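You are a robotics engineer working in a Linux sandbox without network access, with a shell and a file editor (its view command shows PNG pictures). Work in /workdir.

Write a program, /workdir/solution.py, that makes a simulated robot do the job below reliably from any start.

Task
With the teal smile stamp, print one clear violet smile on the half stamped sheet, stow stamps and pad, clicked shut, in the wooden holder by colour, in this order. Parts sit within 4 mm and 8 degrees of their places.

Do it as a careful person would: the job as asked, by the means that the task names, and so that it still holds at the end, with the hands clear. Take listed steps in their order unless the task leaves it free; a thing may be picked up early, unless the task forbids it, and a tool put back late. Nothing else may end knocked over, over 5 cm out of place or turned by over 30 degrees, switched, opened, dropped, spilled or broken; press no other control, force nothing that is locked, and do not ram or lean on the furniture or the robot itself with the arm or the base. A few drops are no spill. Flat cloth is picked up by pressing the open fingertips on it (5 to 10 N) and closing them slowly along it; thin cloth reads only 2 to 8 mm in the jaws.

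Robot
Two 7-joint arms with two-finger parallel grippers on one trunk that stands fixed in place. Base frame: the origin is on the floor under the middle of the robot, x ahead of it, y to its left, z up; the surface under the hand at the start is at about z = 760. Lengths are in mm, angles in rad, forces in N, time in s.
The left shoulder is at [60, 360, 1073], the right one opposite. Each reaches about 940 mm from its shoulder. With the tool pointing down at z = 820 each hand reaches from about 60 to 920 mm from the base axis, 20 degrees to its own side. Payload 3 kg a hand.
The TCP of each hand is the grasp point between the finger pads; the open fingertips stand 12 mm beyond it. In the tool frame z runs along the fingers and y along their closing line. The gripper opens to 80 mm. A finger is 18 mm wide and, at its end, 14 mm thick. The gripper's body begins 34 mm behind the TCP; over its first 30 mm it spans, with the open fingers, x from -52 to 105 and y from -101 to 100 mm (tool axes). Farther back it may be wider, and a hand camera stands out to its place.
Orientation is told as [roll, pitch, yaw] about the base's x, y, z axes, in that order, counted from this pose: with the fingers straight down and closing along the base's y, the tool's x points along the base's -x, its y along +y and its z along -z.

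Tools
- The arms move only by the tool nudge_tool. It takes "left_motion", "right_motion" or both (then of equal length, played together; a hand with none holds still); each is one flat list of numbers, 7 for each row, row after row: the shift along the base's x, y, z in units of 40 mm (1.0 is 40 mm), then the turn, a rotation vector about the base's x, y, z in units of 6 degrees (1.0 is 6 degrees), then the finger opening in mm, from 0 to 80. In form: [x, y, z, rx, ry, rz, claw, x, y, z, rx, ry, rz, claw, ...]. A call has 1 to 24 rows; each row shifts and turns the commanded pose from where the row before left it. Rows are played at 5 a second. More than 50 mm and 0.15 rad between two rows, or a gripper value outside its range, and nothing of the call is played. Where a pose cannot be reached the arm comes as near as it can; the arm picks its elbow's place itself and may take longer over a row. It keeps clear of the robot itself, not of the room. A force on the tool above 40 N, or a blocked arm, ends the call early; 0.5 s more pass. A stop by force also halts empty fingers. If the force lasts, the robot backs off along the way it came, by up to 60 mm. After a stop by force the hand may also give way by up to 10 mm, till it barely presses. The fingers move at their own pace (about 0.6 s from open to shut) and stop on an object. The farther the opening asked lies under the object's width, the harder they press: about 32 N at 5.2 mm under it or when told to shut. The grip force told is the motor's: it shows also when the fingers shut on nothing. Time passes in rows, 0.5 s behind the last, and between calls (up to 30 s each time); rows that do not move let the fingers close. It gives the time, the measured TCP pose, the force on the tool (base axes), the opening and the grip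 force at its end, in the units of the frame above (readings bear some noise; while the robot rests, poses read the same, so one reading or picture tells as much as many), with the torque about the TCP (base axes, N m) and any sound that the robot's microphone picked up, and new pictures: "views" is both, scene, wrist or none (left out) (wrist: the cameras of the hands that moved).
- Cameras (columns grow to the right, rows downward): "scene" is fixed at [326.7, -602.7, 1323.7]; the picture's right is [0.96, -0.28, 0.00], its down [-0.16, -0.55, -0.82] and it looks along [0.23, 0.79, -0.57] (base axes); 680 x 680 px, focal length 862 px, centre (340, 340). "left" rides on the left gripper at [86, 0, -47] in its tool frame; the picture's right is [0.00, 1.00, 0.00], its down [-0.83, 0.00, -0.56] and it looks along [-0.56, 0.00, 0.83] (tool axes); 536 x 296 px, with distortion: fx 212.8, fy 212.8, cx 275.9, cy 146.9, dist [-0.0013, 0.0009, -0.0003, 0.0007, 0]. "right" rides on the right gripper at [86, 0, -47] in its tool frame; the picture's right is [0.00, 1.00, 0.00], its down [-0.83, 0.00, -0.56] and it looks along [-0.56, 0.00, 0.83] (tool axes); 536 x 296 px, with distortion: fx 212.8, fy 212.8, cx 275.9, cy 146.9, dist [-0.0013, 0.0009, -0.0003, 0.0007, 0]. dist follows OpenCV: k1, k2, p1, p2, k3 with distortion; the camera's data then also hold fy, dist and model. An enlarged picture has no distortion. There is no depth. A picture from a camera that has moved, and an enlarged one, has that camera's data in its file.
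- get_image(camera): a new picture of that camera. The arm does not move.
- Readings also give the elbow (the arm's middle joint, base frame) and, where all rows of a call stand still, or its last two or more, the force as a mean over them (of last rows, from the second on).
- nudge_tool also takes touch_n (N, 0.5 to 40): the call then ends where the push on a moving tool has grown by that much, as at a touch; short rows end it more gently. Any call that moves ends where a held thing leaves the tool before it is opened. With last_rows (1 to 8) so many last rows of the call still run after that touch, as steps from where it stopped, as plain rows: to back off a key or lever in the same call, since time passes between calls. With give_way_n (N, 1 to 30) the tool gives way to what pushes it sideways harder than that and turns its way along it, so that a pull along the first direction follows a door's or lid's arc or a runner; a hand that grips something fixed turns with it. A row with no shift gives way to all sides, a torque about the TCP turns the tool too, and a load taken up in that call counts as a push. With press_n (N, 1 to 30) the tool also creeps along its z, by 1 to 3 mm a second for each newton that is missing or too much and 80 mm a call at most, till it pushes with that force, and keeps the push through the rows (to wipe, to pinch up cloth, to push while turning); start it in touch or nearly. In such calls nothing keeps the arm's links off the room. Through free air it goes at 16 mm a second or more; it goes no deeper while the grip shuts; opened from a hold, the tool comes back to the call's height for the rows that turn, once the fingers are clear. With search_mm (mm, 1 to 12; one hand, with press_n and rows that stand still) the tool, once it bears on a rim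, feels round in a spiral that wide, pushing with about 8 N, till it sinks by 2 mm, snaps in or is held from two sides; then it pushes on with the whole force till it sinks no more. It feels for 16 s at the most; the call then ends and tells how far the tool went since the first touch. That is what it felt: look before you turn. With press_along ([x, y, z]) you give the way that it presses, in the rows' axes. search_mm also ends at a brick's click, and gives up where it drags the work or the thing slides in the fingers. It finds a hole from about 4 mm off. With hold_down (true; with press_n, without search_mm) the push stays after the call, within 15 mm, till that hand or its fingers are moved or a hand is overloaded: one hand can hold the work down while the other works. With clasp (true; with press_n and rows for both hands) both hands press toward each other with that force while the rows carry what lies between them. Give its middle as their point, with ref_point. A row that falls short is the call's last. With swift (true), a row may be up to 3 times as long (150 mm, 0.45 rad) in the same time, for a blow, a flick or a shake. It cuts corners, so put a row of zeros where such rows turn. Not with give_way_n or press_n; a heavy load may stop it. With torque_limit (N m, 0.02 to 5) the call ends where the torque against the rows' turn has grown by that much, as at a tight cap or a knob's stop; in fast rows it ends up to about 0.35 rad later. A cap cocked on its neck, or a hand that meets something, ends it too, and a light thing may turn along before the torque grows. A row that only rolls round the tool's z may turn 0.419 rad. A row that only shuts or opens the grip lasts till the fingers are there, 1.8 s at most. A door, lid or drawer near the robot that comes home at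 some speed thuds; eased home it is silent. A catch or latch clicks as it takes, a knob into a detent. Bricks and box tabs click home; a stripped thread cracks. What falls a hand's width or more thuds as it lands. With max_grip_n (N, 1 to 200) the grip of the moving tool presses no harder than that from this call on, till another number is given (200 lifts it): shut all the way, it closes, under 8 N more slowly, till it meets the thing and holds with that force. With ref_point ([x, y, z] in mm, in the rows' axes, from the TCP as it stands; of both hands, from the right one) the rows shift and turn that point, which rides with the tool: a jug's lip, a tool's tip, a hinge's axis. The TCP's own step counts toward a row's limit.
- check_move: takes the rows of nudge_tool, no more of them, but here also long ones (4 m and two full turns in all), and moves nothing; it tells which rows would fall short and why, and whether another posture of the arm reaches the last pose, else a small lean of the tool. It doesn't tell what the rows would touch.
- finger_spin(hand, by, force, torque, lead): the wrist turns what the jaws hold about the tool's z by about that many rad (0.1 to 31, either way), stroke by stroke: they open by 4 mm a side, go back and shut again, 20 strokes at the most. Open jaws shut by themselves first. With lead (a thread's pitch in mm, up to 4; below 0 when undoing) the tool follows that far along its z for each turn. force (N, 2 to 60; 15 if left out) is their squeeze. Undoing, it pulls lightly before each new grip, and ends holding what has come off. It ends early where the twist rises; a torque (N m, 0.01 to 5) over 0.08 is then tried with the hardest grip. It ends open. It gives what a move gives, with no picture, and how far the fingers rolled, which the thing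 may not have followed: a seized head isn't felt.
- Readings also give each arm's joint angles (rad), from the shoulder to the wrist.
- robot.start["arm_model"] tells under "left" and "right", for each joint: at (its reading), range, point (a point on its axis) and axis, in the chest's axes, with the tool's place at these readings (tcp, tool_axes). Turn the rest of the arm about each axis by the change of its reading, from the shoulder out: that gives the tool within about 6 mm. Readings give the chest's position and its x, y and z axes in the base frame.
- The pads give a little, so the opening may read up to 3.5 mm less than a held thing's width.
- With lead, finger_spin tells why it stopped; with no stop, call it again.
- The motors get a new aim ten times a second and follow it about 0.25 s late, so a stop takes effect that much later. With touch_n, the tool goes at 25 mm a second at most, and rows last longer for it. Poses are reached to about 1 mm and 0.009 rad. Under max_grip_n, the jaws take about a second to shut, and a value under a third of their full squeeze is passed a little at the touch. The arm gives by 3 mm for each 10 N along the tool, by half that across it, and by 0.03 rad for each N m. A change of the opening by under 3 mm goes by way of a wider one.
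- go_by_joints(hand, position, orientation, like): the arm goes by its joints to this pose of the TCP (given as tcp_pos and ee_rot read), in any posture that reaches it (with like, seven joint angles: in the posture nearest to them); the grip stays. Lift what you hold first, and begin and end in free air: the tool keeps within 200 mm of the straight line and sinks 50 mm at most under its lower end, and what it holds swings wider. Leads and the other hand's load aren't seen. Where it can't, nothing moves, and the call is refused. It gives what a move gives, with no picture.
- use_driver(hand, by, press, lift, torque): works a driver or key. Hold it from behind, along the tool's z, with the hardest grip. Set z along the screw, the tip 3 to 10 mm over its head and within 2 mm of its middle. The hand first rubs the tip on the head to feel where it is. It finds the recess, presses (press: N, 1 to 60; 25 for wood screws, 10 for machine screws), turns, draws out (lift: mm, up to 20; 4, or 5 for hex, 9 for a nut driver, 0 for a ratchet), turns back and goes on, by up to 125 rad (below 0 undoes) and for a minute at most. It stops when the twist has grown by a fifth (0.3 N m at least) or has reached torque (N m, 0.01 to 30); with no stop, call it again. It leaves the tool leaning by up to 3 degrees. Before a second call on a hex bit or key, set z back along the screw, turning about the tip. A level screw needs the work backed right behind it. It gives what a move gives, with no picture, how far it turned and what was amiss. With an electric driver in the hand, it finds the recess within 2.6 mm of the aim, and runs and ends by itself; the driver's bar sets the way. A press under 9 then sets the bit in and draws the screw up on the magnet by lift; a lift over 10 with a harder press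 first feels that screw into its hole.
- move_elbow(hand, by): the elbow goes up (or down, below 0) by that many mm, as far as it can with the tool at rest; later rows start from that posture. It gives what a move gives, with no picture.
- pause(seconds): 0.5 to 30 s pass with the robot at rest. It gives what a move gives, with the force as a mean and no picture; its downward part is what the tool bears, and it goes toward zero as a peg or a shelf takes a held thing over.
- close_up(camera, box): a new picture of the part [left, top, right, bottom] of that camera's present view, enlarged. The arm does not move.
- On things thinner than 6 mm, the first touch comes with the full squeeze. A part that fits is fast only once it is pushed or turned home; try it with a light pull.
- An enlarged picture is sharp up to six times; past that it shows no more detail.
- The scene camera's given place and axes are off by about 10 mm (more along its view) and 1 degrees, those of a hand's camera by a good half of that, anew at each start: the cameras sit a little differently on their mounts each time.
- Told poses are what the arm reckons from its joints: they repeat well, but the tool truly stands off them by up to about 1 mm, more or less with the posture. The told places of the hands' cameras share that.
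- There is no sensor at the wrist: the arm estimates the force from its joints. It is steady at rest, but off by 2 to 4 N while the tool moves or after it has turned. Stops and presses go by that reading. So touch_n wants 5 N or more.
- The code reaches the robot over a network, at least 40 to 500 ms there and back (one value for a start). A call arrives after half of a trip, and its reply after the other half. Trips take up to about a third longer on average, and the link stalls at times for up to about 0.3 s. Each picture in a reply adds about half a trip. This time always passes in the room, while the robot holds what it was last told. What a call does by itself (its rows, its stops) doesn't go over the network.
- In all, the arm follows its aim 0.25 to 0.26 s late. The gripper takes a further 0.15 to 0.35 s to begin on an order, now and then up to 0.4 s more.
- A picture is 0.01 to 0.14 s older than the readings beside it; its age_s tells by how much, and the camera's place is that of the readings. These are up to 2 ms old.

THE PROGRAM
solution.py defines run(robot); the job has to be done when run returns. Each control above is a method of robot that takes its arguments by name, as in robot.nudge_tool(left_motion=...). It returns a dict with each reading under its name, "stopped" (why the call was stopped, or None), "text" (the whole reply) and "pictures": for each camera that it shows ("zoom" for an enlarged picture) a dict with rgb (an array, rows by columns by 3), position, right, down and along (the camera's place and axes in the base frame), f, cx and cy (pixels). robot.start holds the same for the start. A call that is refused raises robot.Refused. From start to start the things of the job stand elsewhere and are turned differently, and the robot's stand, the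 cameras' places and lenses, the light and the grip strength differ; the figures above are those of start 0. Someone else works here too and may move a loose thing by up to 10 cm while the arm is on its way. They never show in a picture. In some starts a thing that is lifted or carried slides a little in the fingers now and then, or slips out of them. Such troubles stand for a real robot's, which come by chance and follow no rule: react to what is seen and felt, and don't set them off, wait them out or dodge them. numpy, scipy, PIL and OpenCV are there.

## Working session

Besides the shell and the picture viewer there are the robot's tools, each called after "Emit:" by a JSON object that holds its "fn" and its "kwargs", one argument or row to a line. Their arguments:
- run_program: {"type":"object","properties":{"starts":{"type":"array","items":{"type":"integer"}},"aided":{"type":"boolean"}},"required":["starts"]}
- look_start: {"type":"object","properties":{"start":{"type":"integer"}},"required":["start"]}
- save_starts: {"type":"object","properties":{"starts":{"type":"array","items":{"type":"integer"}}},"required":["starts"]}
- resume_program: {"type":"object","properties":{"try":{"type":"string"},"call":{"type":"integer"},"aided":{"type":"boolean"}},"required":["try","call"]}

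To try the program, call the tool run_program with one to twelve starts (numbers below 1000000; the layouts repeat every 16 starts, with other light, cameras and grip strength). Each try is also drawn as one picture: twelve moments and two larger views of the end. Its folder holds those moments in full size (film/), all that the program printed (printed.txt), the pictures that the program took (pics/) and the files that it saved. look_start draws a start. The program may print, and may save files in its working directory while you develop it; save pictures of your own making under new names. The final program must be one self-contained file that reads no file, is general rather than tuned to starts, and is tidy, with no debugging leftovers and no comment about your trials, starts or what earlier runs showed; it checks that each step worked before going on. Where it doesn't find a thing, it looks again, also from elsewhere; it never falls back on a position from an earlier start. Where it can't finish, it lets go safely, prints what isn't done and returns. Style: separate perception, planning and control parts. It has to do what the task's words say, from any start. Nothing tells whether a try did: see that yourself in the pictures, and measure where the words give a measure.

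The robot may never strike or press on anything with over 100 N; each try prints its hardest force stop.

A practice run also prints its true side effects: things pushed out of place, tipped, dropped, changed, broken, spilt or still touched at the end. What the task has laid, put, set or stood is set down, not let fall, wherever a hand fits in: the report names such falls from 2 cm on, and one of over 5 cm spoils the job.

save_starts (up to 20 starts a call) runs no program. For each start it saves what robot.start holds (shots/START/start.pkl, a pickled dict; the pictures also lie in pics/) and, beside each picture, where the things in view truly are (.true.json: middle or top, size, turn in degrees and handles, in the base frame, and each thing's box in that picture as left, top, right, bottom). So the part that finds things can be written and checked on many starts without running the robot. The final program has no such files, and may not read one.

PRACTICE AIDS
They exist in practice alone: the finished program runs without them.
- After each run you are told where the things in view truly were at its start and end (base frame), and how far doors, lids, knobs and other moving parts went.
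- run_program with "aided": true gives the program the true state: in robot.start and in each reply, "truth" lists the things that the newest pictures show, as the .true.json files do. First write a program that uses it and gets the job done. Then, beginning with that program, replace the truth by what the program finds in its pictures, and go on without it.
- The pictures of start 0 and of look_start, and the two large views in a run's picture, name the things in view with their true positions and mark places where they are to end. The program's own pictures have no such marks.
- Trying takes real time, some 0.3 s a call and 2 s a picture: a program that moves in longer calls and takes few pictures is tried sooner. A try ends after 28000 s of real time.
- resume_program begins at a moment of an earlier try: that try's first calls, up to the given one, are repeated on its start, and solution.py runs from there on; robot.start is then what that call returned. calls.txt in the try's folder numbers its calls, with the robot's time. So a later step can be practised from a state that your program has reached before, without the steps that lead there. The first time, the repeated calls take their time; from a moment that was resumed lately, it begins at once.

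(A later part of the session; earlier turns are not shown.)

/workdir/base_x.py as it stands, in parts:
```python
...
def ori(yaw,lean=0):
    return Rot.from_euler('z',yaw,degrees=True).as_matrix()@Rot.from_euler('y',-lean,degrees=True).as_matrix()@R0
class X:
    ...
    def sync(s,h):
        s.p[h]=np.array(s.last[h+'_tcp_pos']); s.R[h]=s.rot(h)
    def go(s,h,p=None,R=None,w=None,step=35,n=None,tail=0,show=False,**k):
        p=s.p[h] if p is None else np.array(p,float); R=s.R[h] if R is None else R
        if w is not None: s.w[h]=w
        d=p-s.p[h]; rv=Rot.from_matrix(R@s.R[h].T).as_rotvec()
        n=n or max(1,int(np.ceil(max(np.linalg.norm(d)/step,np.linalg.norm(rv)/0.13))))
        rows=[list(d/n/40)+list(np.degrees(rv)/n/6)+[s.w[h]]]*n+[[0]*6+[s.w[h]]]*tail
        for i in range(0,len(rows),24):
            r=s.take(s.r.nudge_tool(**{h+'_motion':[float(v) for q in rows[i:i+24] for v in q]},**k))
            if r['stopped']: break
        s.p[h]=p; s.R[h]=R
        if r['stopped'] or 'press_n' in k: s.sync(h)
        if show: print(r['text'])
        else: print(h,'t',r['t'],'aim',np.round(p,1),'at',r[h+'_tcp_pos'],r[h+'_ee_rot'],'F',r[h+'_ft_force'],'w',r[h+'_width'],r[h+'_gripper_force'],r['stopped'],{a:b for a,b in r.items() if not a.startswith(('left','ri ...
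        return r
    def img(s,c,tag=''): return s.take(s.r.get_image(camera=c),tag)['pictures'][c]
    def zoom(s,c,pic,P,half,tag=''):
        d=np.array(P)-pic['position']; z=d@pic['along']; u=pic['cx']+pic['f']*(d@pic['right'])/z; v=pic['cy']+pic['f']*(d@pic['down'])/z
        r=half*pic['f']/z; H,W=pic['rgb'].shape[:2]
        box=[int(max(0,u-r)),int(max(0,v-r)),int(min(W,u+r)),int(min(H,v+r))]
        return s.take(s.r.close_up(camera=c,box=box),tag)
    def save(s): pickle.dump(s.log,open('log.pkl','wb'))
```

```bash
cd /workdir; ls runs/003_start0 runs/003_start0/pics; cut -c1-600 runs/003_start0/printed.txt | head -30; cat runs/003_start0/calls.txt | cut -c1-150
cat > mz.py <<'E'
import sys,pickle,numpy as np,cv2
def montage(ims,out,cell=450,cols=3):
    cs=[]
    for t,im in ims:
        s=cell/max(im.shape[:2]); im=cv2.resize(np.ascontiguousarray(im[:,:,::-1]),None,fx=s,fy=s,interpolation=cv2.INTER_AREA if s<1 else cv2.INTER_CUBIC)
        c=np.zeros((cell,cell,3),np.uint8); c[:im.shape[0],:im.shape[1]]=im[:cell,:cell]; cv2.putText(c,str(t),(4,16),0,.5,(0,255,255),1); cs.append((c,im.shape[0]))
    while len(cs)%cols: cs.append((np.zeros((cell,cell,3),np.uint8),1))
    cv2.imwrite(out,np.vstack([np.hstack([c for c,_ in cs[i:i+cols]])[:max(h for _,h in cs[i:i+cols])] for i in range(0,len(cs),cols)]))
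if __name__=='__main__':
    L=pickle.load(open(sys.argv[1]+'/log.pkl','rb'))
    ims=[(f'{i} {t}',r['pictures']['zoom']['rgb']) for i,(t,r) in enumerate(L) if 'zoom' in r.get('pictures',{})]
    print([(t,im.shape) for t,im in ims])
    montage(ims,'v/z.png',int(sys.argv[2]) if len(sys.argv)>2 else 450,int(sys.argv[3]) if len(sys.argv)>3 else 3)
E
python3 mz.py runs/003_start0
```

```text
runs/003_start0:
calls.txt
film
film.png
log.pkl
pics
printed.txt
solution.py

runs/003_start0/pics:
000_left.json
000_left.png
000_right.json
000_right.png
000_scene.json
000_scene.png
001_zoom.json
001_zoom.png
002_zoom.json
002_zoom.png
003_zoom.json
003_zoom.png
004_zoom.json
004_zoom.png
005_zoom.json
005_zoom.png
007_right.json
007_right.png
008_zoom.json
008_zoom.png
010_right.json
010_right.png
011_zoom.json
011_zoom.png
014_right.json
014_right.png
015_zoom.json
015_zoom.png
017_right.json
017_right.png
018_zoom.json
018_zoom.png
<class 'list'>
4.02 times; it has an f, cx and cy of its own
{'position': array([ 326.7, -602.7, 1323.7]), 'right': array([ 0.9591, -0.283 ,  0.    ]), 'down': array([-0.1616, -0.5479, -0.8208]), 'along': array([ 0.2322,  0.7872, -0.5713]), 'f': 3468.3, 'cx': -52.3, 'cy': 482.8, 'age_s': 0.058, 'rgb': (680, 680, 3)}
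dict_keys(['stopped', 'text', '4.02 times; it has an f, cx and cy of its own', 'truth', 'pictures'])
right t 2.4 aim [528.  15. 850.] at [527.6, 14.5, 850.2] [-0.002, 0.0, -0.002] F [-2.4, 0.9, 0.7] w 80.1 0.1 None {}
right t 4.1 aim [528. -92. 850.] at [527.8, -93.1, 850.5] [0.002, 0.0, 0.0] F [0.0, 1.6, 0.7] w 80.1 0.1 None {}
right t 6.0 aim [702. -47. 850.] at [701.7, -47.5, 850.6] [0.0, 0.004, 0.0] F [-2.3, 1.4, 1.8] w 80.1 0.1 None {}
right t 7.5 aim [715.  24. 850.] at [714.2, 23.3, 849.9] [0.0, 0.0, 0.0] F [-2.0, 2.1, 0.4] w 80.1 0.0 None {}
3.19 times; it has an f, cx and cy of its own
{'position': array([628.2,  23.6, 896.5]), 'right': array([-2.0e-04,  1.0e+00,  1.1e-03]), 'down': array([ 8.279e-01, -5.000e-04,  5.608e-01]), 'along': array([ 0.5608,  0.001 , -0.8279]), 'f': 678.6, 'cx': 269.2, 'cy': 155.8, 'age_s': 0.029, 'rgb': (294, 536, 3)}
dict_keys(['stopped', 'text', '3.19 times; it has an f, cx and cy of its own', 'truth', 'pictures'])
{'stopped': None, 'text': 'right hand would fall short: row 1 (row 1: the arm is stretched; short by 104.0 mm and 0.0 rad; no clear posture reaches the last pose from here)', 'right hand would fall short': 'row 1 (row 1: the arm is stretched; short by 104.0 mm and 0.0 rad; no clear posture reaches the last pose from here)', 'truth': [{'name': 'teal smile stamp', 'centre': [705.0, 24.0, 780.0], 'size': [26.0, 25.0, 40.0], 'yaw': -113.0, 'tilt': 0, 'foot_top_z': [760.0, 800.0]}, {'name': 'half stamped sheet', 'centre': [623.0, -241.0, 760.0], 'corners': [[784.0, -327.0, 760.0], [758.0, -119.0, 7
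t: 9.8
left_tcp_pos: [426.6, 229.9, 1096.0]
left_ee_rot: [0.0, 0.0, 0.0]
left_ft_force: [-0.6, -0.5, -0.2]
left_wrist_torque: [0.1, -0.07, -0.04]
left_width: 80.1
left_gripper_force: 0.0
left_joint angles: [0.15, -0.517, 0.173, 2.512, 0.093, 1.141, 0.26]
left_elbow: [-27.0, 358.9, 1387.9]
right_tcp_pos: [599.5, -100.5, 999.8]
right_ee_rot: [0.002, -0.002, 0.0]
right_ft_force: [-1.1, 2.6, -0.6]
right_wrist_torque: [-0.28, -0.15, 0.03]
right_width: 80.1
right_gripper_force: 0.0
right_joint angles: [0.325, 0.225, 0.129, 1.969, -0.035, 0.949, 0.473]
right_elbow: [198.8, -301.9, 1362.9]
right joints allow a turn about the tool's z of: [1.571, -4.189]
1 0.1 s close_up
2 0.2 s close_up
3 0.2 s close_up
4 0.3 s close_up
5 0.4 s close_up
6 2.4 s nudge_tool
7 2.5 s get_image
8 2.5 s close_up
9 4.1 s nudge_tool
10 4.1 s get_image
11 4.2 s close_up
12 6.0 s nudge_tool
13 6.0 s get_image
14 6.1 s close_up
15 7.5 s nudge_tool
16 7.5 s get_image
17 7.6 s close_up
18 7.7 s check_move
19 9.8 s nudge_tool
[('1 Ts', (680, 680, 3)), ('2 Tc', (680, 680, 3)), ('3 pad', (680, 680, 3)), ('4 lid', (680, 680, 3)), ('5 hold', (680, 680, 3)), ('8 Tc', (294, 536, 3)), ('11 pad', (294, 536, 3)), ('14 lid', (294, 536, 3)), ('17 Ts', (294, 536, 3))]
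```

View /workdir/v/z.png

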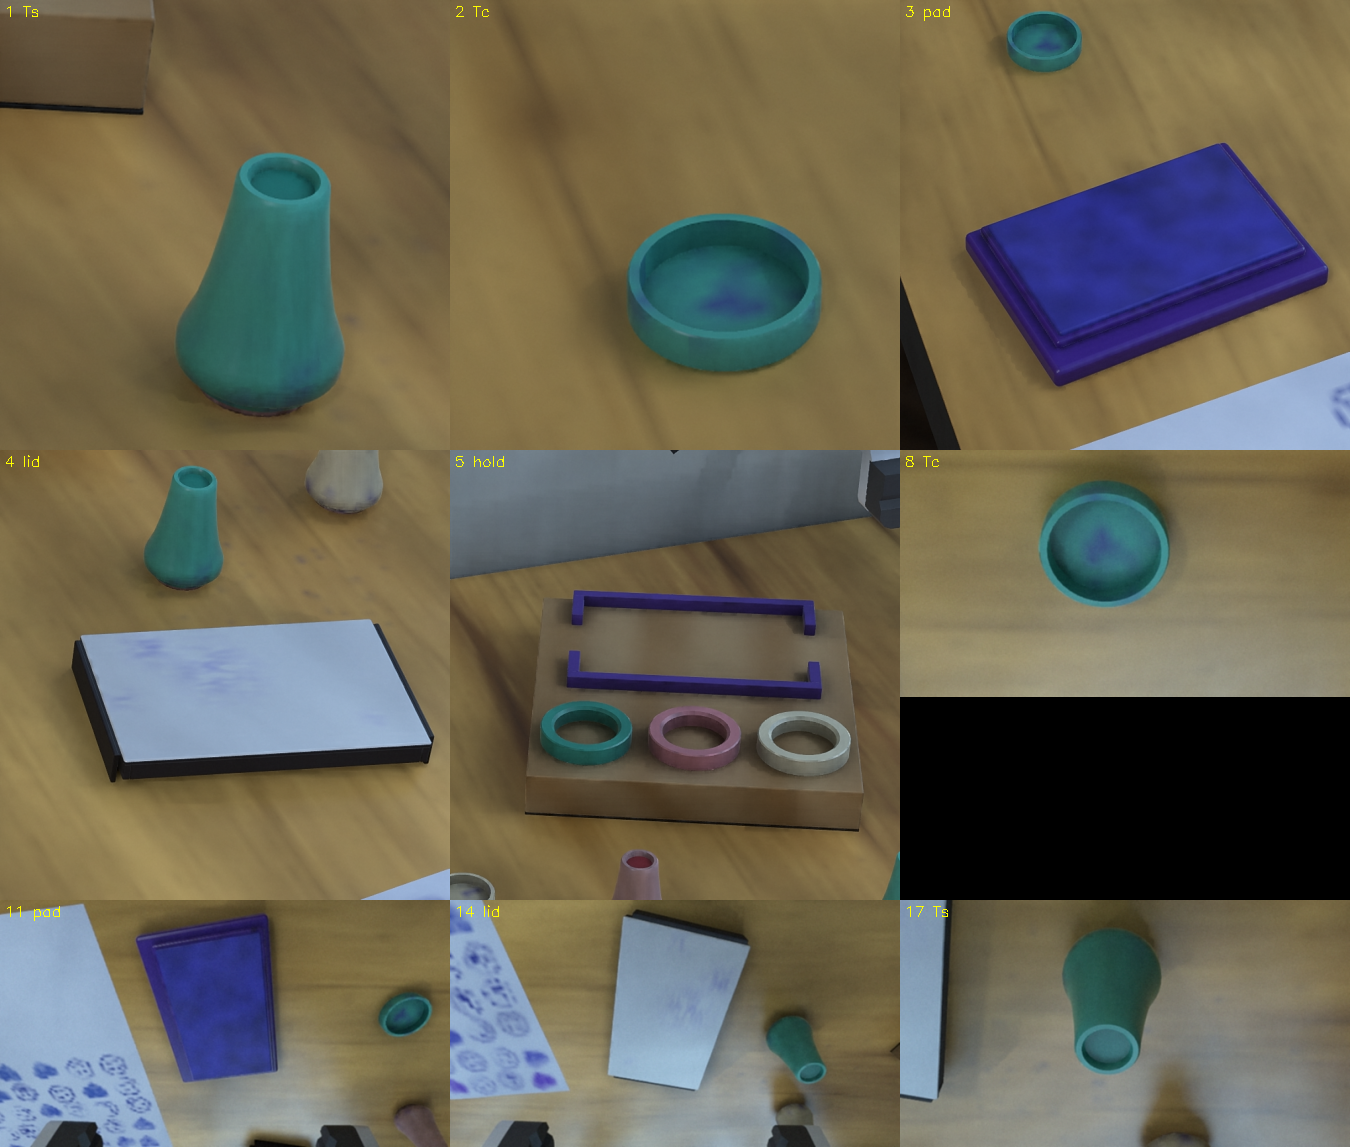

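```bash
cd /workdir; cat base_x.py > solution.py; cat >> solution.py <<'E'
def run(robot):
    x=X(robot); h='right'
    sc=robot.start['pictures']['scene']
    def see(tag,P=None,half=45):
        P=x.p[h]-[0,0,15] if P is None else P
        x.zoom('scene',sc,P,half,tag); print('   ',tag,{k:(x.T[k]['centre'],x.T[k]['tilt'],x.T[k]['foot_top_z']) for k in('Ts','Tc')})
    c=np.array(x.T['Ts']['centre'])
    x.go(h,[c[0],c[1],850],ori(25),w=40)
    x.go(h,[c[0],c[1],792],step=20)
    see('open')
    x.go(h,w=0,show=True)
    see('grip')
    x.go(h,[c[0],c[1],850])
    see('lift')
    p=x.img(h); x.zoom(h,p,x.p[h]-[0,0,10],35,'inhand')
    c=np.array(x.T['pad']['centre'])
    x.go(h,[c[0],c[1],850]); x.go(h,[c[0],c[1],812],tail=2)
    x.go(h,[c[0],c[1],795],step=1,touch_n=5,show=True)
    x.go(h,n=6,press_n=10,show=True)
    see('ink')
    x.go(h,[c[0],c[1],850])
    c=np.array([520,-250,760])
    x.go(h,[c[0],c[1],850]); x.go(h,[c[0],c[1],800],tail=2)
    x.go(h,[c[0],c[1],785],step=1,touch_n=5)
    x.go(h,n=6,press_n=12)
    see('print')
    x.go(h,[c[0],c[1],850])
    see('printed',c,30)
    c=np.array(x.T['Tc']['centre'])
    x.go(h,[c[0],c[1],850]); x.go(h,[c[0],c[1],803],tail=2)
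    see('above')
    x.go(h,[c[0],c[1],785],step=1,touch_n=5)
    see('touch')
    for f in (10,15,20,25):
        x.go(h,n=6,press_n=f)
    see('pressed')
    x.go(h,[c[0],c[1],850])
    see('lifted')
    p=x.img(h); x.zoom(h,p,x.p[h]-[0,0,10],35,'inhand')
    x.save()
E
```

```text
(no output)
```

Emit:
{"fn": "run_program", "kwargs": {
  "starts": [0],
  "aided": true
}}

```text
start 0: the program ran to its end; ended at 36 s after 36 calls; force stops 0; side effects: teal stamp is still touched; picture: runs/004_start0/film.png
truly, at the start (base frame, mm): teal smile stamp middle [705.0, 24.0, 780.0], turned -113.0 degrees; half stamped sheet middle [623.0, -241.0, 760.0], its own corners [[463.0, -155.0, 760.0], [489.0, -364.0, 760.0], [784.0, -327.0, 760.0], [758.0, -119.0, 761.0]], 100% lying open; wooden stamp holder middle [682.0, 191.0, 774.0], turned -112.0 degrees; violet ink pad middle [518.0, -92.0, 766.0], turned 100.0 degrees; cover of the teal stamp middle [518.0, 15.0, 763.0], turned 7.0 degrees; cover of the pink stamp middle [505.0, 193.0, 763.0], turned 86.0 degrees; cover of the cream stamp middle [545.0, 95.0, 763.0], turned 87.0 degrees; lid of the violet ink pad middle [692.0, -47.0, 766.0], turned -102.0 degrees; pink wink stamp middle [603.0, 53.0, 780.0], turned 87.0 degrees; cream heart stamp middle [776.0, 46.0, 780.0], turned -21.0 degrees
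truly, at the end (base frame, mm): teal smile stamp middle [516.0, 13.0, 825.0], turned -113.0 degrees; half stamped sheet middle [623.0, -241.0, 760.0], its own corners [[463.0, -155.0, 760.0], [489.0, -364.0, 760.0], [784.0, -327.0, 760.0], [758.0, -119.0, 761.0]], 100% lying open; wooden stamp holder middle [682.0, 191.0, 774.0], turned -112.0 degrees; violet ink pad middle [518.0, -92.0, 766.0], turned 100.0 degrees; cover of the teal stamp middle [516.0, 13.0, 806.0], turned 7.0 degrees; cover of the pink stamp middle [505.0, 193.0, 763.0], turned 86.0 degrees; cover of the cream stamp middle [545.0, 95.0, 763.0], turned 87.0 degrees; lid of the violet ink pad middle [692.0, -47.0, 766.0], turned -102.0 degrees; pink wink stamp middle [603.0, 53.0, 780.0], turned 87.0 degrees; cream heart stamp middle [776.0, 46.0, 780.0], turned -21.0 degrees
uch as was asked; the commanded pose now lies on the row's line, as far along as the tool got {'stopped in row 5 (right hand)': "the force on the tool changed by as much as was asked; the commanded pose now lies on the row's line, as far along as the tool got"}
right t 20.9 aim [ 519.8 -250.7  792.1] at [520.4, -250.4, 791.8] [0.0, -0.005, 0.436] F [-3.1, -0.6, 12.4] w 17.8 31.7 None {}
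    print {'Ts': ([521.0, -250.0, 780.0], 0, [760.0, 800.0]), 'Tc': ([518.0, 15.0, 763.0], 0, [760.0, 766.0])}
right t 21.9 aim [ 520. -250.  850.] at [518.6, -249.9, 845.2] [0.002, -0.002, 0.437] F [-0.9, -1.7, -0.2] w 17.8 31.9 None {}
    printed {'Ts': ([519.0, -250.0, 833.0], 0, [813.0, 853.0]), 'Tc': ([518.0, 15.0, 763.0], 0, [760.0, 766.0])}
right t 24.2 aim [518.  15. 850.] at [516.8, 15.1, 844.8] [0.002, -0.002, 0.437] F [1.7, -1.7, 1.8] w 17.8 31.8 None {}
right t 25.5 aim [518.  15. 803.] at [517.6, 15.0, 798.0] [0.002, -0.002, 0.437] F [0.0, 1.0, 1.7] w 17.8 32.2 None {}
    above {'Ts': ([518.0, 15.0, 786.0], 0, [766.0, 806.0]), 'Tc': ([518.0, 15.0, 763.0], 0, [760.0, 766.0])}
right t 27.6 aim [518.  15. 785.] at [517.7, 15.2, 794.0] [0.002, -0.002, 0.437] F [-1.4, -1.8, 0.5] w 17.8 32.1 stopped in row 7 (right hand): the force on the tool changed by as much as was asked; the commanded pose now lies on the row's line, as far along as the tool got {'heard': 'snap', 'stopped in row 7 (right hand)': "the force on the tool changed by as much as was asked; the commanded pose now lies on the row's line, as far along as the tool got"}
    touch {'Ts': ([518.0, 15.0, 782.0], 0, [762.0, 802.0]), 'Tc': ([518.0, 15.0, 763.0], 0, [760.0, 766.0])}
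right t 29.4 aim [517.7  15.2 794. ] at [518.0, 15.6, 793.5] [0.002, -0.007, 0.436] F [-1.5, -1.8, 9.7] w 17.8 32.0 None {}
right t 31.2 aim [518.   15.6 793.5] at [518.5, 16.2, 793.3] [0.002, -0.009, 0.436] F [-2.1, -2.2, 13.6] w 17.8 32.4 None {}
right t 33.0 aim [518.5  16.2 793.3] at [519.1, 16.6, 793.2] [0.004, -0.011, 0.436] F [-2.8, -2.5, 19.5] w 17.8 31.8 None {}
right t 34.7 aim [519.1  16.6 793.2] at [519.5, 17.0, 793.1] [0.003, -0.014, 0.436] F [-3.0, -4.1, 28.2] w 17.8 32.2 None {}
    pressed {'Ts': ([520.0, 17.0, 781.0], 0, [761.0, 801.0]), 'Tc': ([520.0, 17.0, 762.0], 0, [759.0, 765.0])}
right t 35.8 aim [518.  15. 850.] at [515.4, 12.4, 836.7] [0.002, -0.002, 0.436] F [-1.2, -0.3, -1.1] w 17.8 32.4 None {}
    lifted {'Ts': ([516.0, 13.0, 825.0], 1, [805.0, 845.0]), 'Tc': ([515.0, 13.0, 806.0], 1, [803.0, 809.0])}
```

```bash
cd /workdir; grep -v -E '^(left_|chest|right_(elbow|joint))' runs/004_start0/printed.txt | cut -c1-260 | head -48; python3 mz.py runs/004_start0 340 4 >/dev/null
```

```text
right t 2.0 aim [705.  24. 850.] at [705.8, 23.6, 850.7] [0.002, 0.0, 0.438] F [-1.5, 2.0, 0.0] w 40.0 0.1 None {}
right t 3.1 aim [705.  24. 792.] at [704.8, 24.3, 792.9] [0.002, -0.003, 0.437] F [-2.3, 0.8, 0.6] w 40.0 0.1 None {}
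    open {'Ts': ([705.0, 24.0, 780.0], 0, [760.0, 800.0]), 'Tc': ([518.0, 15.0, 763.0], 0, [760.0, 766.0])}
t: 4.4
right_tcp_pos: [704.5, 24.1, 792.2]
right_ee_rot: [0.002, -0.002, 0.437]
right_ft_force: [-1.6, 1.0, 0.2]
right_mean force: [-2.02, 1.08, 0.02]
right_wrist_torque: [-0.01, -0.12, -0.2]
right_width: 17.8
right_gripper_force: 32.0
right joints allow a turn about the tool's z of: [2.094, -4.014]
    grip {'Ts': ([705.0, 24.0, 780.0], 0, [760.0, 800.0]), 'Tc': ([518.0, 15.0, 763.0], 0, [760.0, 766.0])}
right t 5.6 aim [705.  24. 850.] at [705.1, 23.6, 850.7] [0.002, -0.002, 0.434] F [-0.9, 2.8, -0.2] w 17.8 31.9 None {}
    lift {'Ts': ([705.0, 24.0, 839.0], 0, [819.0, 859.0]), 'Tc': ([518.0, 15.0, 763.0], 0, [760.0, 766.0])}
right t 7.8 aim [518. -92. 850.] at [518.3, -92.5, 850.9] [0.002, -0.004, 0.436] F [-1.5, 2.1, 0.2] w 17.8 32.0 None {}
right t 9.1 aim [518. -92. 812.] at [517.6, -92.6, 812.0] [0.002, -0.002, 0.436] F [1.3, 1.6, -0.2] w 17.8 32.1 None {}
t: 11.9
right_tcp_pos: [518.2, -92.3, 804.2]
right_ee_rot: [0.002, -0.002, 0.436]
right_ft_force: [-2.0, -0.7, 0.3]
right_wrist_torque: [-0.1, -0.22, 0.03]
right_width: 17.8
right_gripper_force: 31.3
right joints allow a turn about the tool's z of: [2.618, -4.363]
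stopped in row 11 (right hand): the force on the tool changed by as much as was asked; the commanded pose now lies on the row's line, as far along as the tool got
t: 13.7
right_tcp_pos: [519.0, -91.7, 804.5]
right_ee_rot: [0.0, -0.003, 0.435]
right_ft_force: [-6.3, -1.0, 11.6]
right_mean force: [-4.74, -1.42, 9.75]
right_wrist_torque: [-0.25, -0.32, 0.03]
right_width: 17.8
right_gripper_force: 31.6
right joints allow a turn about the tool's z of: [2.618, -4.538]
    ink {'Ts': ([519.0, -92.0, 792.0], 0, [772.0, 812.0]), 'Tc': ([518.0, 15.0, 763.0], 0, [760.0, 766.0])}
right t 14.7 aim [518. -92. 850.] at [517.3, -92.5, 845.0] [0.002, -0.002, 0.436] F [-2.4, -2.1, -1.0] w 17.8 32.4 None {}
right t 16.3 aim [ 520. -250.  850.] at [519.1, -250.9, 844.8] [0.002, -0.004, 0.436] F [-2.0, -0.2, -0.9] w 17.8 32.0 None {}
right t 17.6 aim [ 520. -250.  800.] at [519.3, -250.7, 794.6] [0.002, -0.002, 0.436] F [-1.7, 0.8, -1.2] w 17.8 32.2 None {}
right t 19.1 aim [ 520. -250.  785.] at [519.8, -250.7, 792.1] [0.002, -0.002, 0.436] F [0.5, -0.7, 1.3] w 17.8 32.3 stopped in row 5 (right hand): the force on the tool changed by as much as was asked; the commanded pose now lies on the row's line, as far alo
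right t 20.9 aim [ 519.8 -250.7  792.1] at [520.4, -250.4, 791.8] [0.0, -0.005, 0.436] F [-3.1, -0.6, 12.4] w 17.8 31.7 None {}
    print {'Ts': ([521.0, -250.0, 780.0], 0, [760.0, 800.0]), 'Tc': ([518.0, 15.0, 763.0], 0, [760.0, 766.0])}
right t 21.9 aim [ 520. -250.  850.] at [518.6, -249.9, 845.2] [0.002, -0.002, 0.437] F [-0.9, -1.7, -0.2] w 17.8 31.9 None {}
    printed {'Ts': ([519.0, -250.0, 833.0], 0, [813.0, 853.0]), 'Tc': ([518.0, 15.0, 763.0], 0, [760.0, 766.0])}
right t 24.2 aim [518.  15. 850.] at [516.8, 15.1, 844.8] [0.002, -0.002, 0.437] F [1.7, -1.7, 1.8] w 17.8 31.8 None {}
right t 25.5 aim [518.  15. 803.] at [517.6, 15.0, 798.0] [0.002, -0.002, 0.437] F [0.0, 1.0, 1.7] w 17.8 32.2 None {}
    above {'Ts': ([518.0, 15.0, 786.0], 0, [766.0, 806.0]), 'Tc': ([518.0, 15.0, 763.0], 0, [760.0, 766.0])}
right t 27.6 aim [518.  15. 785.] at [517.7, 15.2, 794.0] [0.002, -0.002, 0.437] F [-1.4, -1.8, 0.5] w 17.8 32.1 stopped in row 7 (right hand): the force on the tool changed by as much as was asked; the commanded pose now lies on the row's line, as far along a
```

View /workdir/v/z.png

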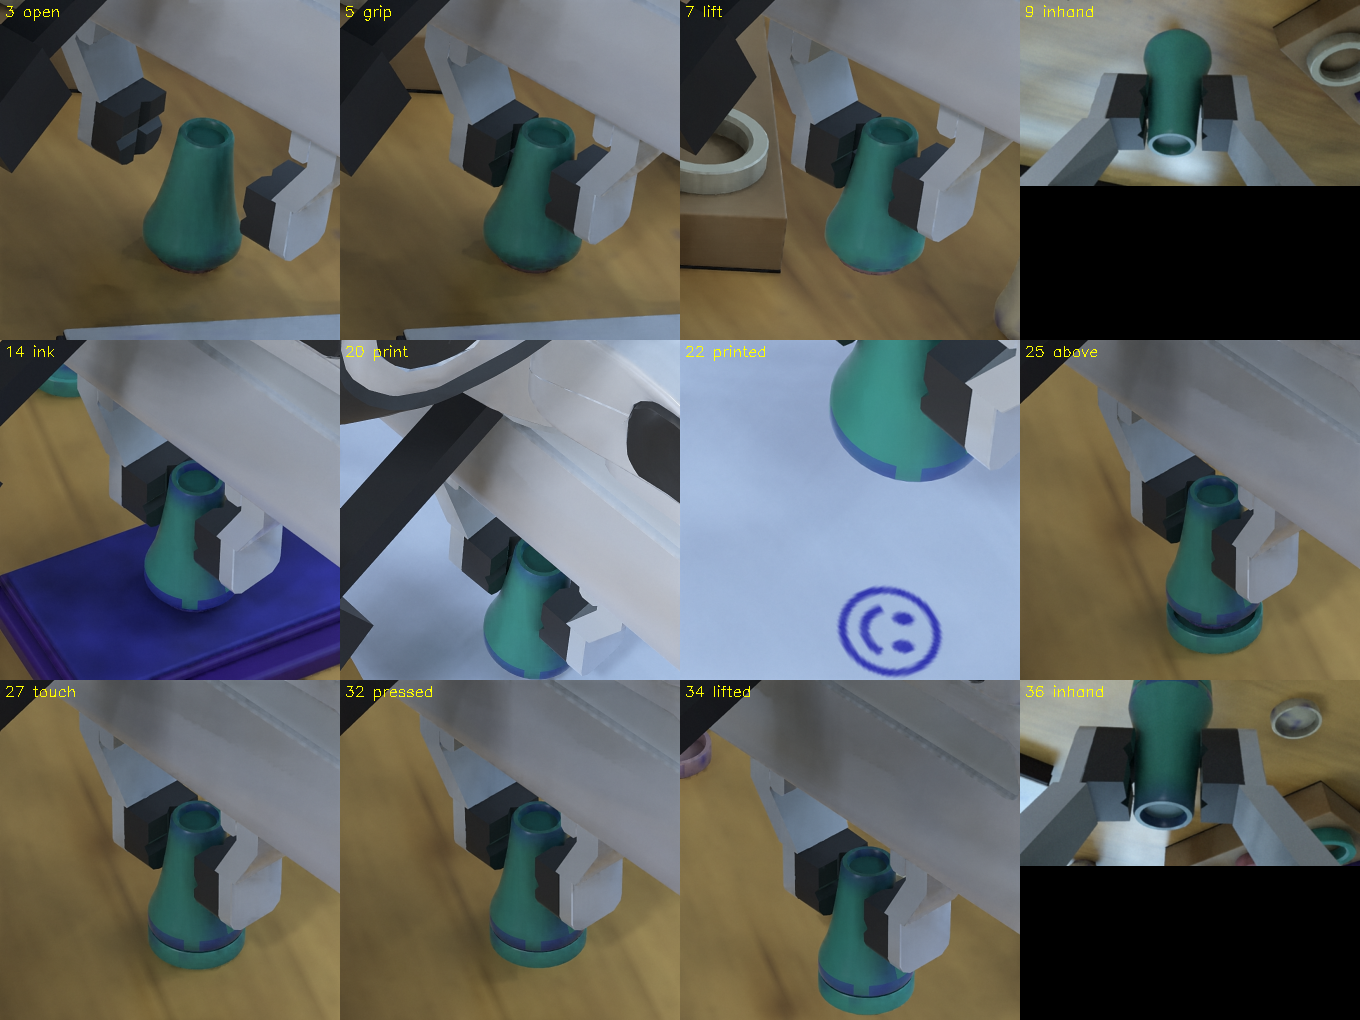

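```bash
cd /workdir; python3 - <<'E'
s=open('base_x.py').read()
s=s.replace("r['stopped'],{a:b for a,b in r.items() if not a.startswith(('left','right','chest'))","(r['stopped'] or '')[:70],{a:b for a,b in r.items() if not a.startswith(('left','right','chest','stopped'))")
s=s.replace("    def img(","""    def up(s,h,dz=40):
        s.go(h,s.p[h]+[0,0,dz],tail=2); s.sync(h)
    def fine(s,h,p,R=None):
        R=s.R[h] if R is None else R
        s.go(h,p,R,tail=2)
        for i in range(2):
            s.sync(h); s.go(h,p,R,tail=1)
    def img(""")
open('base_x.py','w').write(s)
E
cat base_x.py > solution.py; cat >> solution.py <<'E'
def run(robot):
    x=X(robot); h='right'
    sc=robot.start['pictures']['scene']
    def see(tag,P=None,half=60):
        P=x.p[h]-[0,0,15] if P is None else P
        x.zoom('scene',sc,P,half,tag); print('   ',tag,{k:(x.T[k]['centre'],x.T[k]['yaw'],x.T[k]['tilt'],x.T[k]['foot_top_z']) for k in('lid','pad')})
    def wz(tag,half=70):
        p=x.img(h); x.zoom(h,p,x.p[h]-[0,0,10],half,tag)
    c=np.array(x.T['lid']['centre'])
    x.go(h,[c[0],c[1],850],ori(-12),w=80)
    x.fine(h,[c[0],c[1],779])
    x.go(h,w=0); wz('grip')
    x.up(h,70); see('lift')
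    c=np.array(x.T['pad']['centre'])
    x.go(h,[c[0],c[1],850],ori(10))
    x.fine(h,[c[0],c[1],794]); wz('above')
    x.go(h,[c[0],c[1],775],step=1,touch_n=6); wz('touch'); see('touch')
    for f in (8,14,20,28):
        r=x.go(h,n=5,press_n=f)
        if r.get('heard'): break
    wz('press'); see('press')
    x.up(h,50); wz('up'); see('up')
    x.go(h,[c[0],c[1],790]); x.go(h,[c[0],c[1],775],step=2,touch_n=5)
    x.go(h,w=80); x.up(h,200); see('closed',c)
    x.go(h,[c[0],c[1],800]);x.fine(h,[c[0],c[1],778.5]); x.go(h,w=0); wz('grip pad')
    x.up(h,80)
    c=np.array(x.T['hold']['centre']); a=np.radians(x.T['hold']['yaw']); c=c-30*np.array([np.cos(a),np.sin(a),0])
    x.go(h,[c[0],c[1],860],ori(-22),tail=2)
    wz('holder',100)
    x.save()
E
```

```text
(no output)
```

Emit:
{"fn": "run_program", "kwargs": {
  "starts": [0],
  "aided": true
}}

```text
start 0: the program ran to its end; ended at 42 s after 46 calls; force stops 0; side effects: violet pad is still touched; violet pad lid is still touched; picture: runs/005_start0/film.png
truly, at the start (base frame, mm): teal smile stamp middle [705.0, 24.0, 780.0], turned -113.0 degrees; half stamped sheet middle [623.0, -241.0, 760.0], its own corners [[463.0, -155.0, 760.0], [489.0, -364.0, 760.0], [784.0, -327.0, 760.0], [758.0, -119.0, 761.0]], 100% lying open; wooden stamp holder middle [682.0, 191.0, 774.0], turned -112.0 degrees; violet ink pad middle [518.0, -92.0, 766.0], turned 100.0 degrees; cover of the teal stamp middle [518.0, 15.0, 763.0], turned 7.0 degrees; cover of the pink stamp middle [505.0, 193.0, 763.0], turned 86.0 degrees; cover of the cream stamp middle [545.0, 95.0, 763.0], turned 87.0 degrees; lid of the violet ink pad middle [692.0, -47.0, 766.0], turned -102.0 degrees; pink wink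 stamp middle [603.0, 53.0, 780.0], turned 87.0 degrees; cream heart stamp middle [776.0, 46.0, 780.0], turned -21.0 degrees
truly, at the end (base frame, mm): teal smile stamp middle [705.0, 24.0, 780.0], turned -113.0 degrees; half stamped sheet middle [623.0, -241.0, 760.0], its own corners [[463.0, -155.0, 760.0], [489.0, -364.0, 760.0], [784.0, -327.0, 760.0], [758.0, -119.0, 761.0]], 100% lying open; wooden stamp holder middle [682.0, 191.0, 774.0], turned -112.0 degrees; violet ink pad middle [667.0, 170.0, 844.0], turned 73.0 degrees; cover of the teal stamp middle [518.0, 15.0, 763.0], turned 7.0 degrees; cover of the pink stamp middle [505.0, 193.0, 763.0], turned 86.0 degrees; cover of the cream stamp middle [545.0, 95.0, 763.0], turned 87.0 degrees; lid of the violet ink pad middle [668.0, 172.0, 850.0], turned -107.0 degrees; pink wink stamp middle [603.0, 53.0, 780.0], turned 87.0 degrees; cream heart stamp middle [776.0, 46.0, 780.0], turned -21.0 degrees
uch {'lid': ([519.0, -92.0, 773.0], -80.0, 1, [767.0, 780.0]), 'pad': ([517.0, -93.0, 766.0], 100.0, 0, [760.0, 772.0])}
right t 18.2 aim [517.9 -92.2 786.3] at [518.7, -91.4, 785.9] [-0.003, 0.002, 0.175] F [2.0, -0.7, 6.4] w 58.5 31.7  {}
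right t 19.8 aim [518.7 -91.4 785.9] at [518.9, -91.0, 785.5] [-0.002, 0.0, 0.175] F [2.7, 0.3, 8.6] w 58.5 32.0  {}
right t 21.4 aim [518.9 -91.  785.5] at [519.6, -90.7, 784.1] [-0.002, -0.002, 0.175] F [-2.0, 0.2, 21.1] w 58.5 31.9  {}
right t 22.9 aim [519.6 -90.7 784.1] at [520.6, -90.1, 783.9] [-0.002, -0.003, 0.175] F [-2.3, -0.7, 28.0] w 58.5 31.6  {}
    press {'lid': ([521.0, -90.0, 771.0], -80.0, 3, [763.0, 779.0]), 'pad': ([518.0, -93.0, 766.0], 100.0, 0, [760.0, 772.0])}
right t 24.5 aim [520.6 -90.1 833.9] at [517.8, -92.5, 821.4] [-0.002, -0.003, 0.173] F [4.3, -0.8, -2.2] w 58.5 32.0  {}
    up {'lid': ([518.0, -92.0, 809.0], -80.0, 3, [800.0, 817.0]), 'pad': ([518.0, -93.0, 766.0], 100.0, 0, [760.0, 772.0])}
right t 25.5 aim [518. -92. 790.] at [518.0, -91.6, 789.4] [-0.002, -0.005, 0.175] F [1.0, 0.3, 0.2] w 58.5 32.4  {}
right t 27.2 aim [518. -92. 775.] at [518.5, -91.5, 784.6] [-0.002, -0.005, 0.173] F [-1.0, -1.5, -0.1] w 58.5 32.2 stopped in row 6 (right hand): the force on the tool changed by as muc {}
right t 28.5 aim [518.5 -91.5 784.6] at [518.5, -91.5, 784.5] [-0.002, -0.005, 0.173] F [-0.9, -0.9, -1.3] w 79.4 0.0  {}
right t 30.7 aim [518.5 -91.5 984.6] at [517.6, -91.6, 984.1] [-0.002, -0.005, 0.175] F [-0.5, 0.6, -2.0] w 79.4 0.0  {}
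    closed {'lid': ([519.0, -91.0, 771.0], -80.0, 0, [765.0, 777.0]), 'pad': ([519.0, -94.0, 766.0], 100.0, 0, [760.0, 772.0])}
right t 32.5 aim [518. -92. 800.] at [519.2, -92.2, 799.5] [-0.002, -0.004, 0.175] F [-0.7, -0.9, 0.0] w 79.4 0.1  {}
right t 33.7 aim [518.  -92.  778.5] at [518.6, -92.1, 778.1] [-0.002, -0.005, 0.173] F [-1.3, 0.8, -0.7] w 79.4 0.1  {}
right t 34.6 aim [518.  -92.  778.5] at [517.9, -91.7, 778.2] [-0.002, -0.005, 0.173] F [-1.4, 0.1, -0.1] w 79.4 0.1  {}
right t 35.6 aim [518.  -92.  778.5] at [518.2, -92.2, 779.1] [-0.002, -0.005, 0.183] F [-1.1, -0.2, -1.7] w 79.4 0.1  {}
right t 37.3 aim [518.  -92.  778.5] at [518.2, -92.2, 779.1] [-0.002, -0.005, 0.181] F [-0.7, 0.2, -1.7] w 62.9 31.1  {}
right t 39.5 aim [518.  -92.  858.5] at [518.2, -92.3, 858.9] [-0.003, -0.001, 0.183] F [0.2, 0.1, -0.9] w 58.5 31.3  {}
right t 42.3 aim [693.2 218.8 860. ] at [666.5, 172.3, 859.7] [-0.002, 0.002, -0.306] F [0.6, 0.4, -1.7] w 58.5 31.6  {}
```

```bash
cd /workdir; d=$(ls -d runs/* | tail -1); cut -c1-200 $d/printed.txt | head -24; python3 mz.py $d 450 3 >/dev/null
```

```text
right t 1.8 aim [692. -47. 850.] at [691.9, -46.8, 850.5] [0.002, -0.003, -0.213] F [-2.5, 1.2, -0.4] w 80.1 0.1  {}
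right t 3.3 aim [692. -47. 779.] at [691.4, -47.2, 778.4] [0.0, -0.002, -0.211] F [-3.3, 0.1, 0.9] w 80.1 0.0  {}
right t 4.3 aim [692. -47. 779.] at [692.6, -46.4, 779.4] [0.002, -0.002, -0.211] F [-1.3, -0.7, 0.6] w 80.1 0.0  {}
right t 5.3 aim [692. -47. 779.] at [691.8, -47.6, 779.3] [0.002, -0.002, -0.211] F [-0.6, 0.7, 0.6] w 80.1 0.0  {}
right t 6.9 aim [692. -47. 779.] at [691.9, -47.3, 779.5] [0.001, 0.005, -0.206] F [-1.8, 0.4, -0.4] w 58.5 31.7  {}
right t 8.4 aim [692. -47. 849.] at [691.5, -47.8, 849.0] [0.001, 0.005, -0.206] F [-1.0, 0.2, 1.1] w 58.5 32.1  {}
    lift {'lid': ([692.0, -48.0, 836.0], -102.0, 0, [830.0, 842.0]), 'pad': ([518.0, -92.0, 766.0], 100.0, 0, [760.0, 772.0])}
right t 10.3 aim [518. -92. 850.] at [518.6, -92.0, 850.7] [-0.003, 0.002, 0.175] F [-0.4, 1.2, 0.9] w 58.5 32.0  {}
right t 11.6 aim [518. -92. 794.] at [518.5, -92.0, 794.4] [-0.003, 0.002, 0.173] F [-0.3, 1.6, 0.3] w 58.5 31.6  {}
right t 12.6 aim [518. -92. 794.] at [518.1, -91.8, 794.6] [0.005, -0.002, 0.173] F [-1.2, 1.2, -0.1] w 58.5 32.4  {}
right t 13.6 aim [518. -92. 794.] at [517.6, -91.8, 793.1] [-0.003, 0.001, 0.173] F [-2.7, 1.7, 1.1] w 58.5 31.9  {}
right t 16.4 aim [518. -92. 775.] at [517.9, -92.2, 786.3] [-0.003, 0.007, 0.175] F [1.5, -1.6, -0.8] w 58.5 32.0 stopped in row 11 (right hand): the force on the tool changed by as mu {}
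    touch {'lid': ([519.0, -92.0, 773.0], -80.0, 1, [767.0, 780.0]), 'pad': ([517.0, -93.0, 766.0], 100.0, 0, [760.0, 772.0])}
right t 18.2 aim [517.9 -92.2 786.3] at [518.7, -91.4, 785.9] [-0.003, 0.002, 0.175] F [2.0, -0.7, 6.4] w 58.5 31.7  {}
right t 19.8 aim [518.7 -91.4 785.9] at [518.9, -91.0, 785.5] [-0.002, 0.0, 0.175] F [2.7, 0.3, 8.6] w 58.5 32.0  {}
right t 21.4 aim [518.9 -91.  785.5] at [519.6, -90.7, 784.1] [-0.002, -0.002, 0.175] F [-2.0, 0.2, 21.1] w 58.5 31.9  {}
right t 22.9 aim [519.6 -90.7 784.1] at [520.6, -90.1, 783.9] [-0.002, -0.003, 0.175] F [-2.3, -0.7, 28.0] w 58.5 31.6  {}
    press {'lid': ([521.0, -90.0, 771.0], -80.0, 3, [763.0, 779.0]), 'pad': ([518.0, -93.0, 766.0], 100.0, 0, [760.0, 772.0])}
right t 24.5 aim [520.6 -90.1 833.9] at [517.8, -92.5, 821.4] [-0.002, -0.003, 0.173] F [4.3, -0.8, -2.2] w 58.5 32.0  {}
    up {'lid': ([518.0, -92.0, 809.0], -80.0, 3, [800.0, 817.0]), 'pad': ([518.0, -93.0, 766.0], 100.0, 0, [760.0, 772.0])}
right t 25.5 aim [518. -92. 790.] at [518.0, -91.6, 789.4] [-0.002, -0.005, 0.175] F [1.0, 0.3, 0.2] w 58.5 32.4  {}
right t 27.2 aim [518. -92. 775.] at [518.5, -91.5, 784.6] [-0.002, -0.005, 0.173] F [-1.0, -1.5, -0.1] w 58.5 32.2 stopped in row 6 (right hand): the force on the tool changed by as muc {}
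right t 28.5 aim [518.5 -91.5 784.6] at [518.5, -91.5, 784.5] [-0.002, -0.005, 0.173] F [-0.9, -0.9, -1.3] w 79.4 0.0  {}
right t 30.7 aim [518.5 -91.5 984.6] at [517.6, -91.6, 984.1] [-0.002, -0.005, 0.175] F [-0.5, 0.6, -2.0] w 79.4 0.0  {}
```

View /workdir/v/z.png

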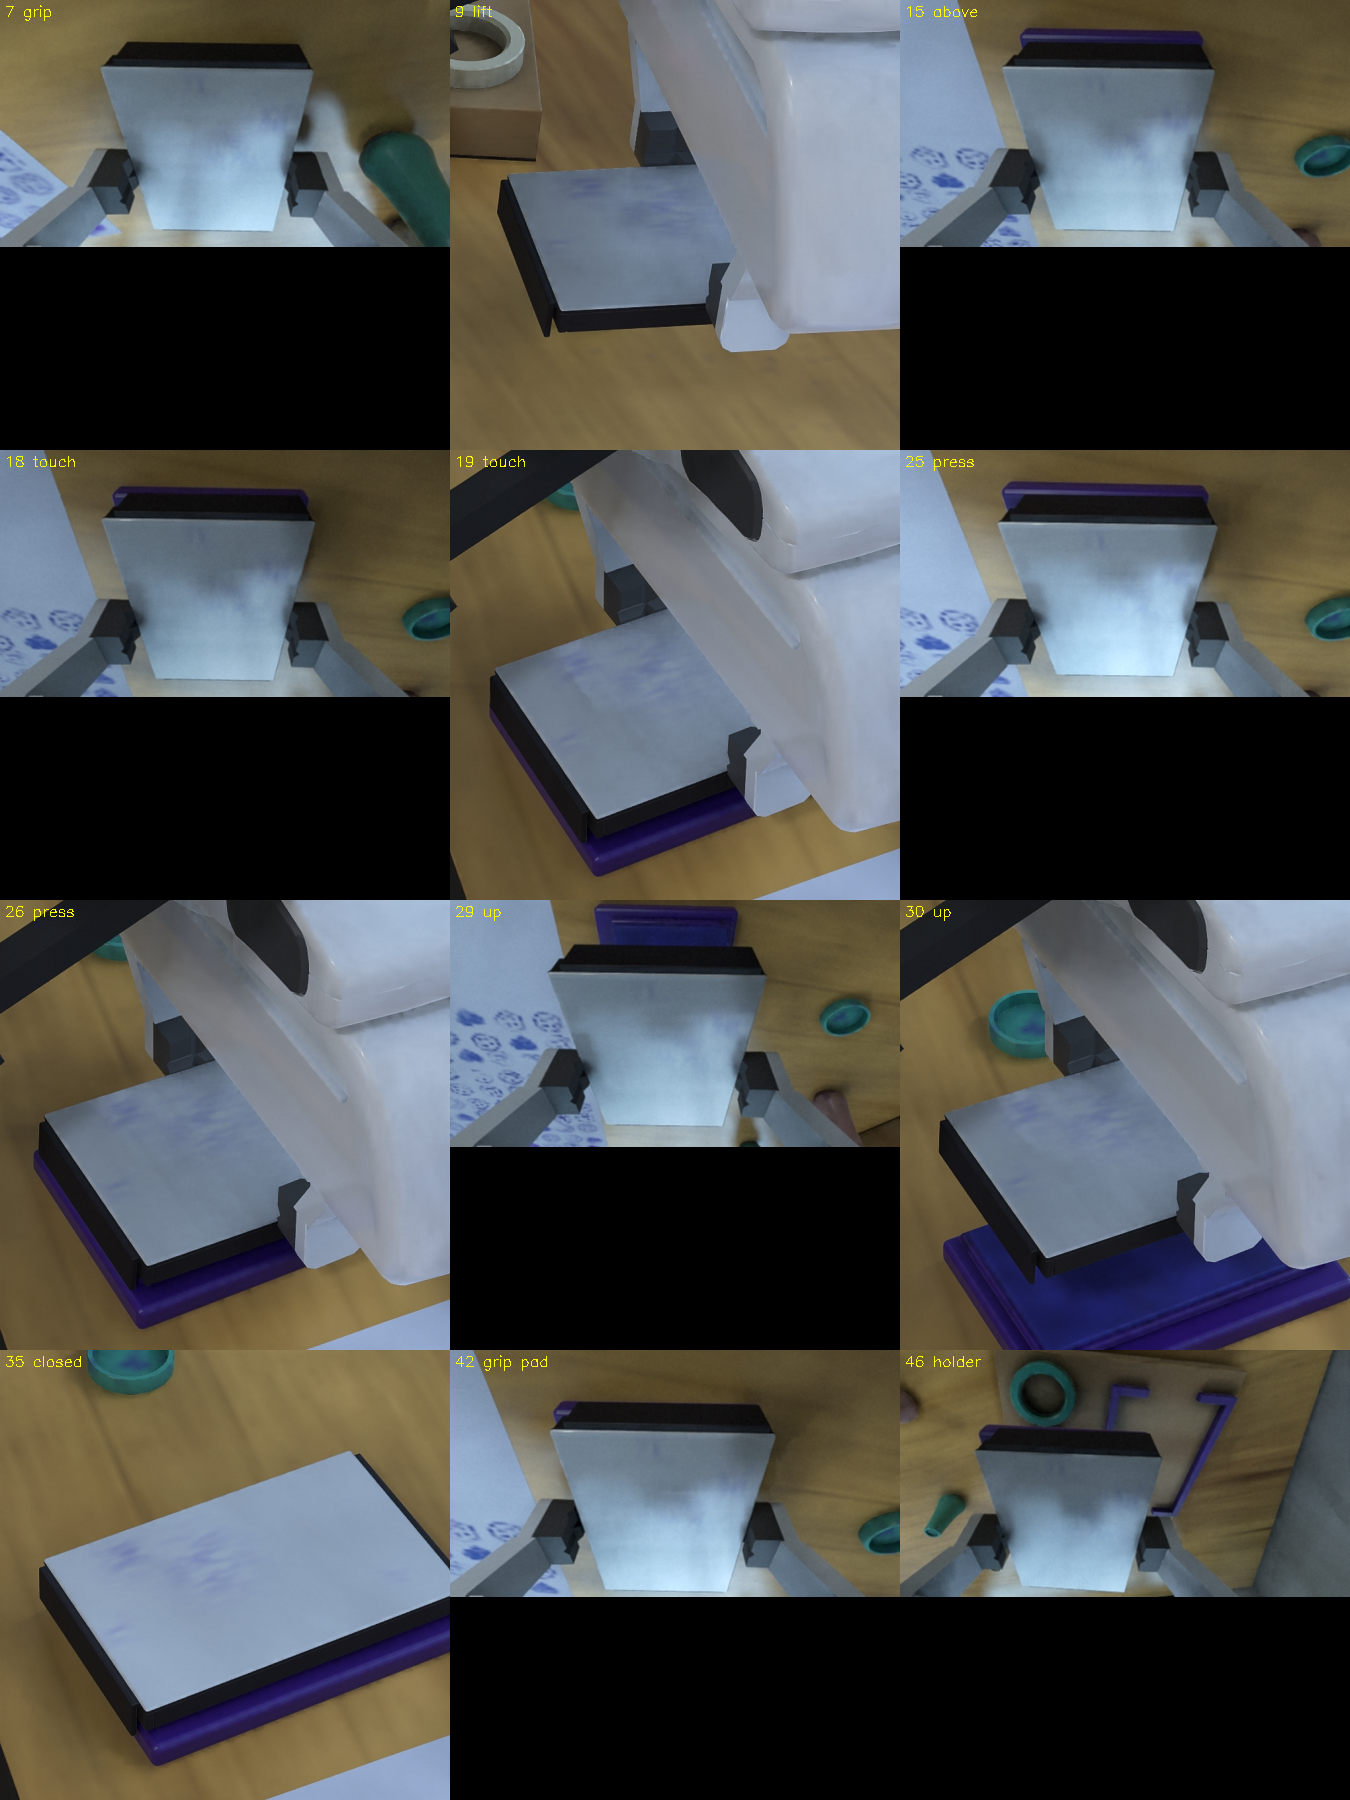

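```bash
cd /workdir; cat base_x.py > solution.py; cat >> solution.py <<'E'
def run(robot):
    x=X(robot); h='right'
    sc=robot.start['pictures']['scene']
    def see(tag,P=None,half=60):
        P=x.p[h] if P is None else P
        x.zoom('scene',sc,P,half,tag)
    c=np.array(x.T['lid']['centre'])
    x.go(h,[c[0],c[1],850],ori(-12),w=80)
    for i in range(3): x.go(h,n=3)
    print('small x')
    for i in range(5): x.go(h,x.p[h]+[0.3,0,0])
    for i in range(5): x.go(h,x.p[h]+[-0.3,0,0])
    print('small y')
    for i in range(4): x.go(h,x.p[h]+[0,0.3,0],tail=3)
    for i in range(4): x.go(h,x.p[h]+[0,-0.3,0],tail=3)
    print('down')
    for i in range(6): x.go(h,x.p[h]+[0,0,-3],step=1)
    for i in range(4): x.go(h,x.p[h]+[0,0,-1],step=0.25)
    x.go(h,[c[0],c[1],779],tail=2)
    x.go(h,w=0)
    x.up(h,170)
    for yaw,lean in((-110,80),(-110,125),(-160,100)):
        x.go(h,[560,-250,1000],ori(yaw,0))
        x.go(h,[500,-250,1050],ori(yaw,lean),tail=2); see(f'{yaw} {lean}')
    x.save()
E
```

```text
(no output)
```

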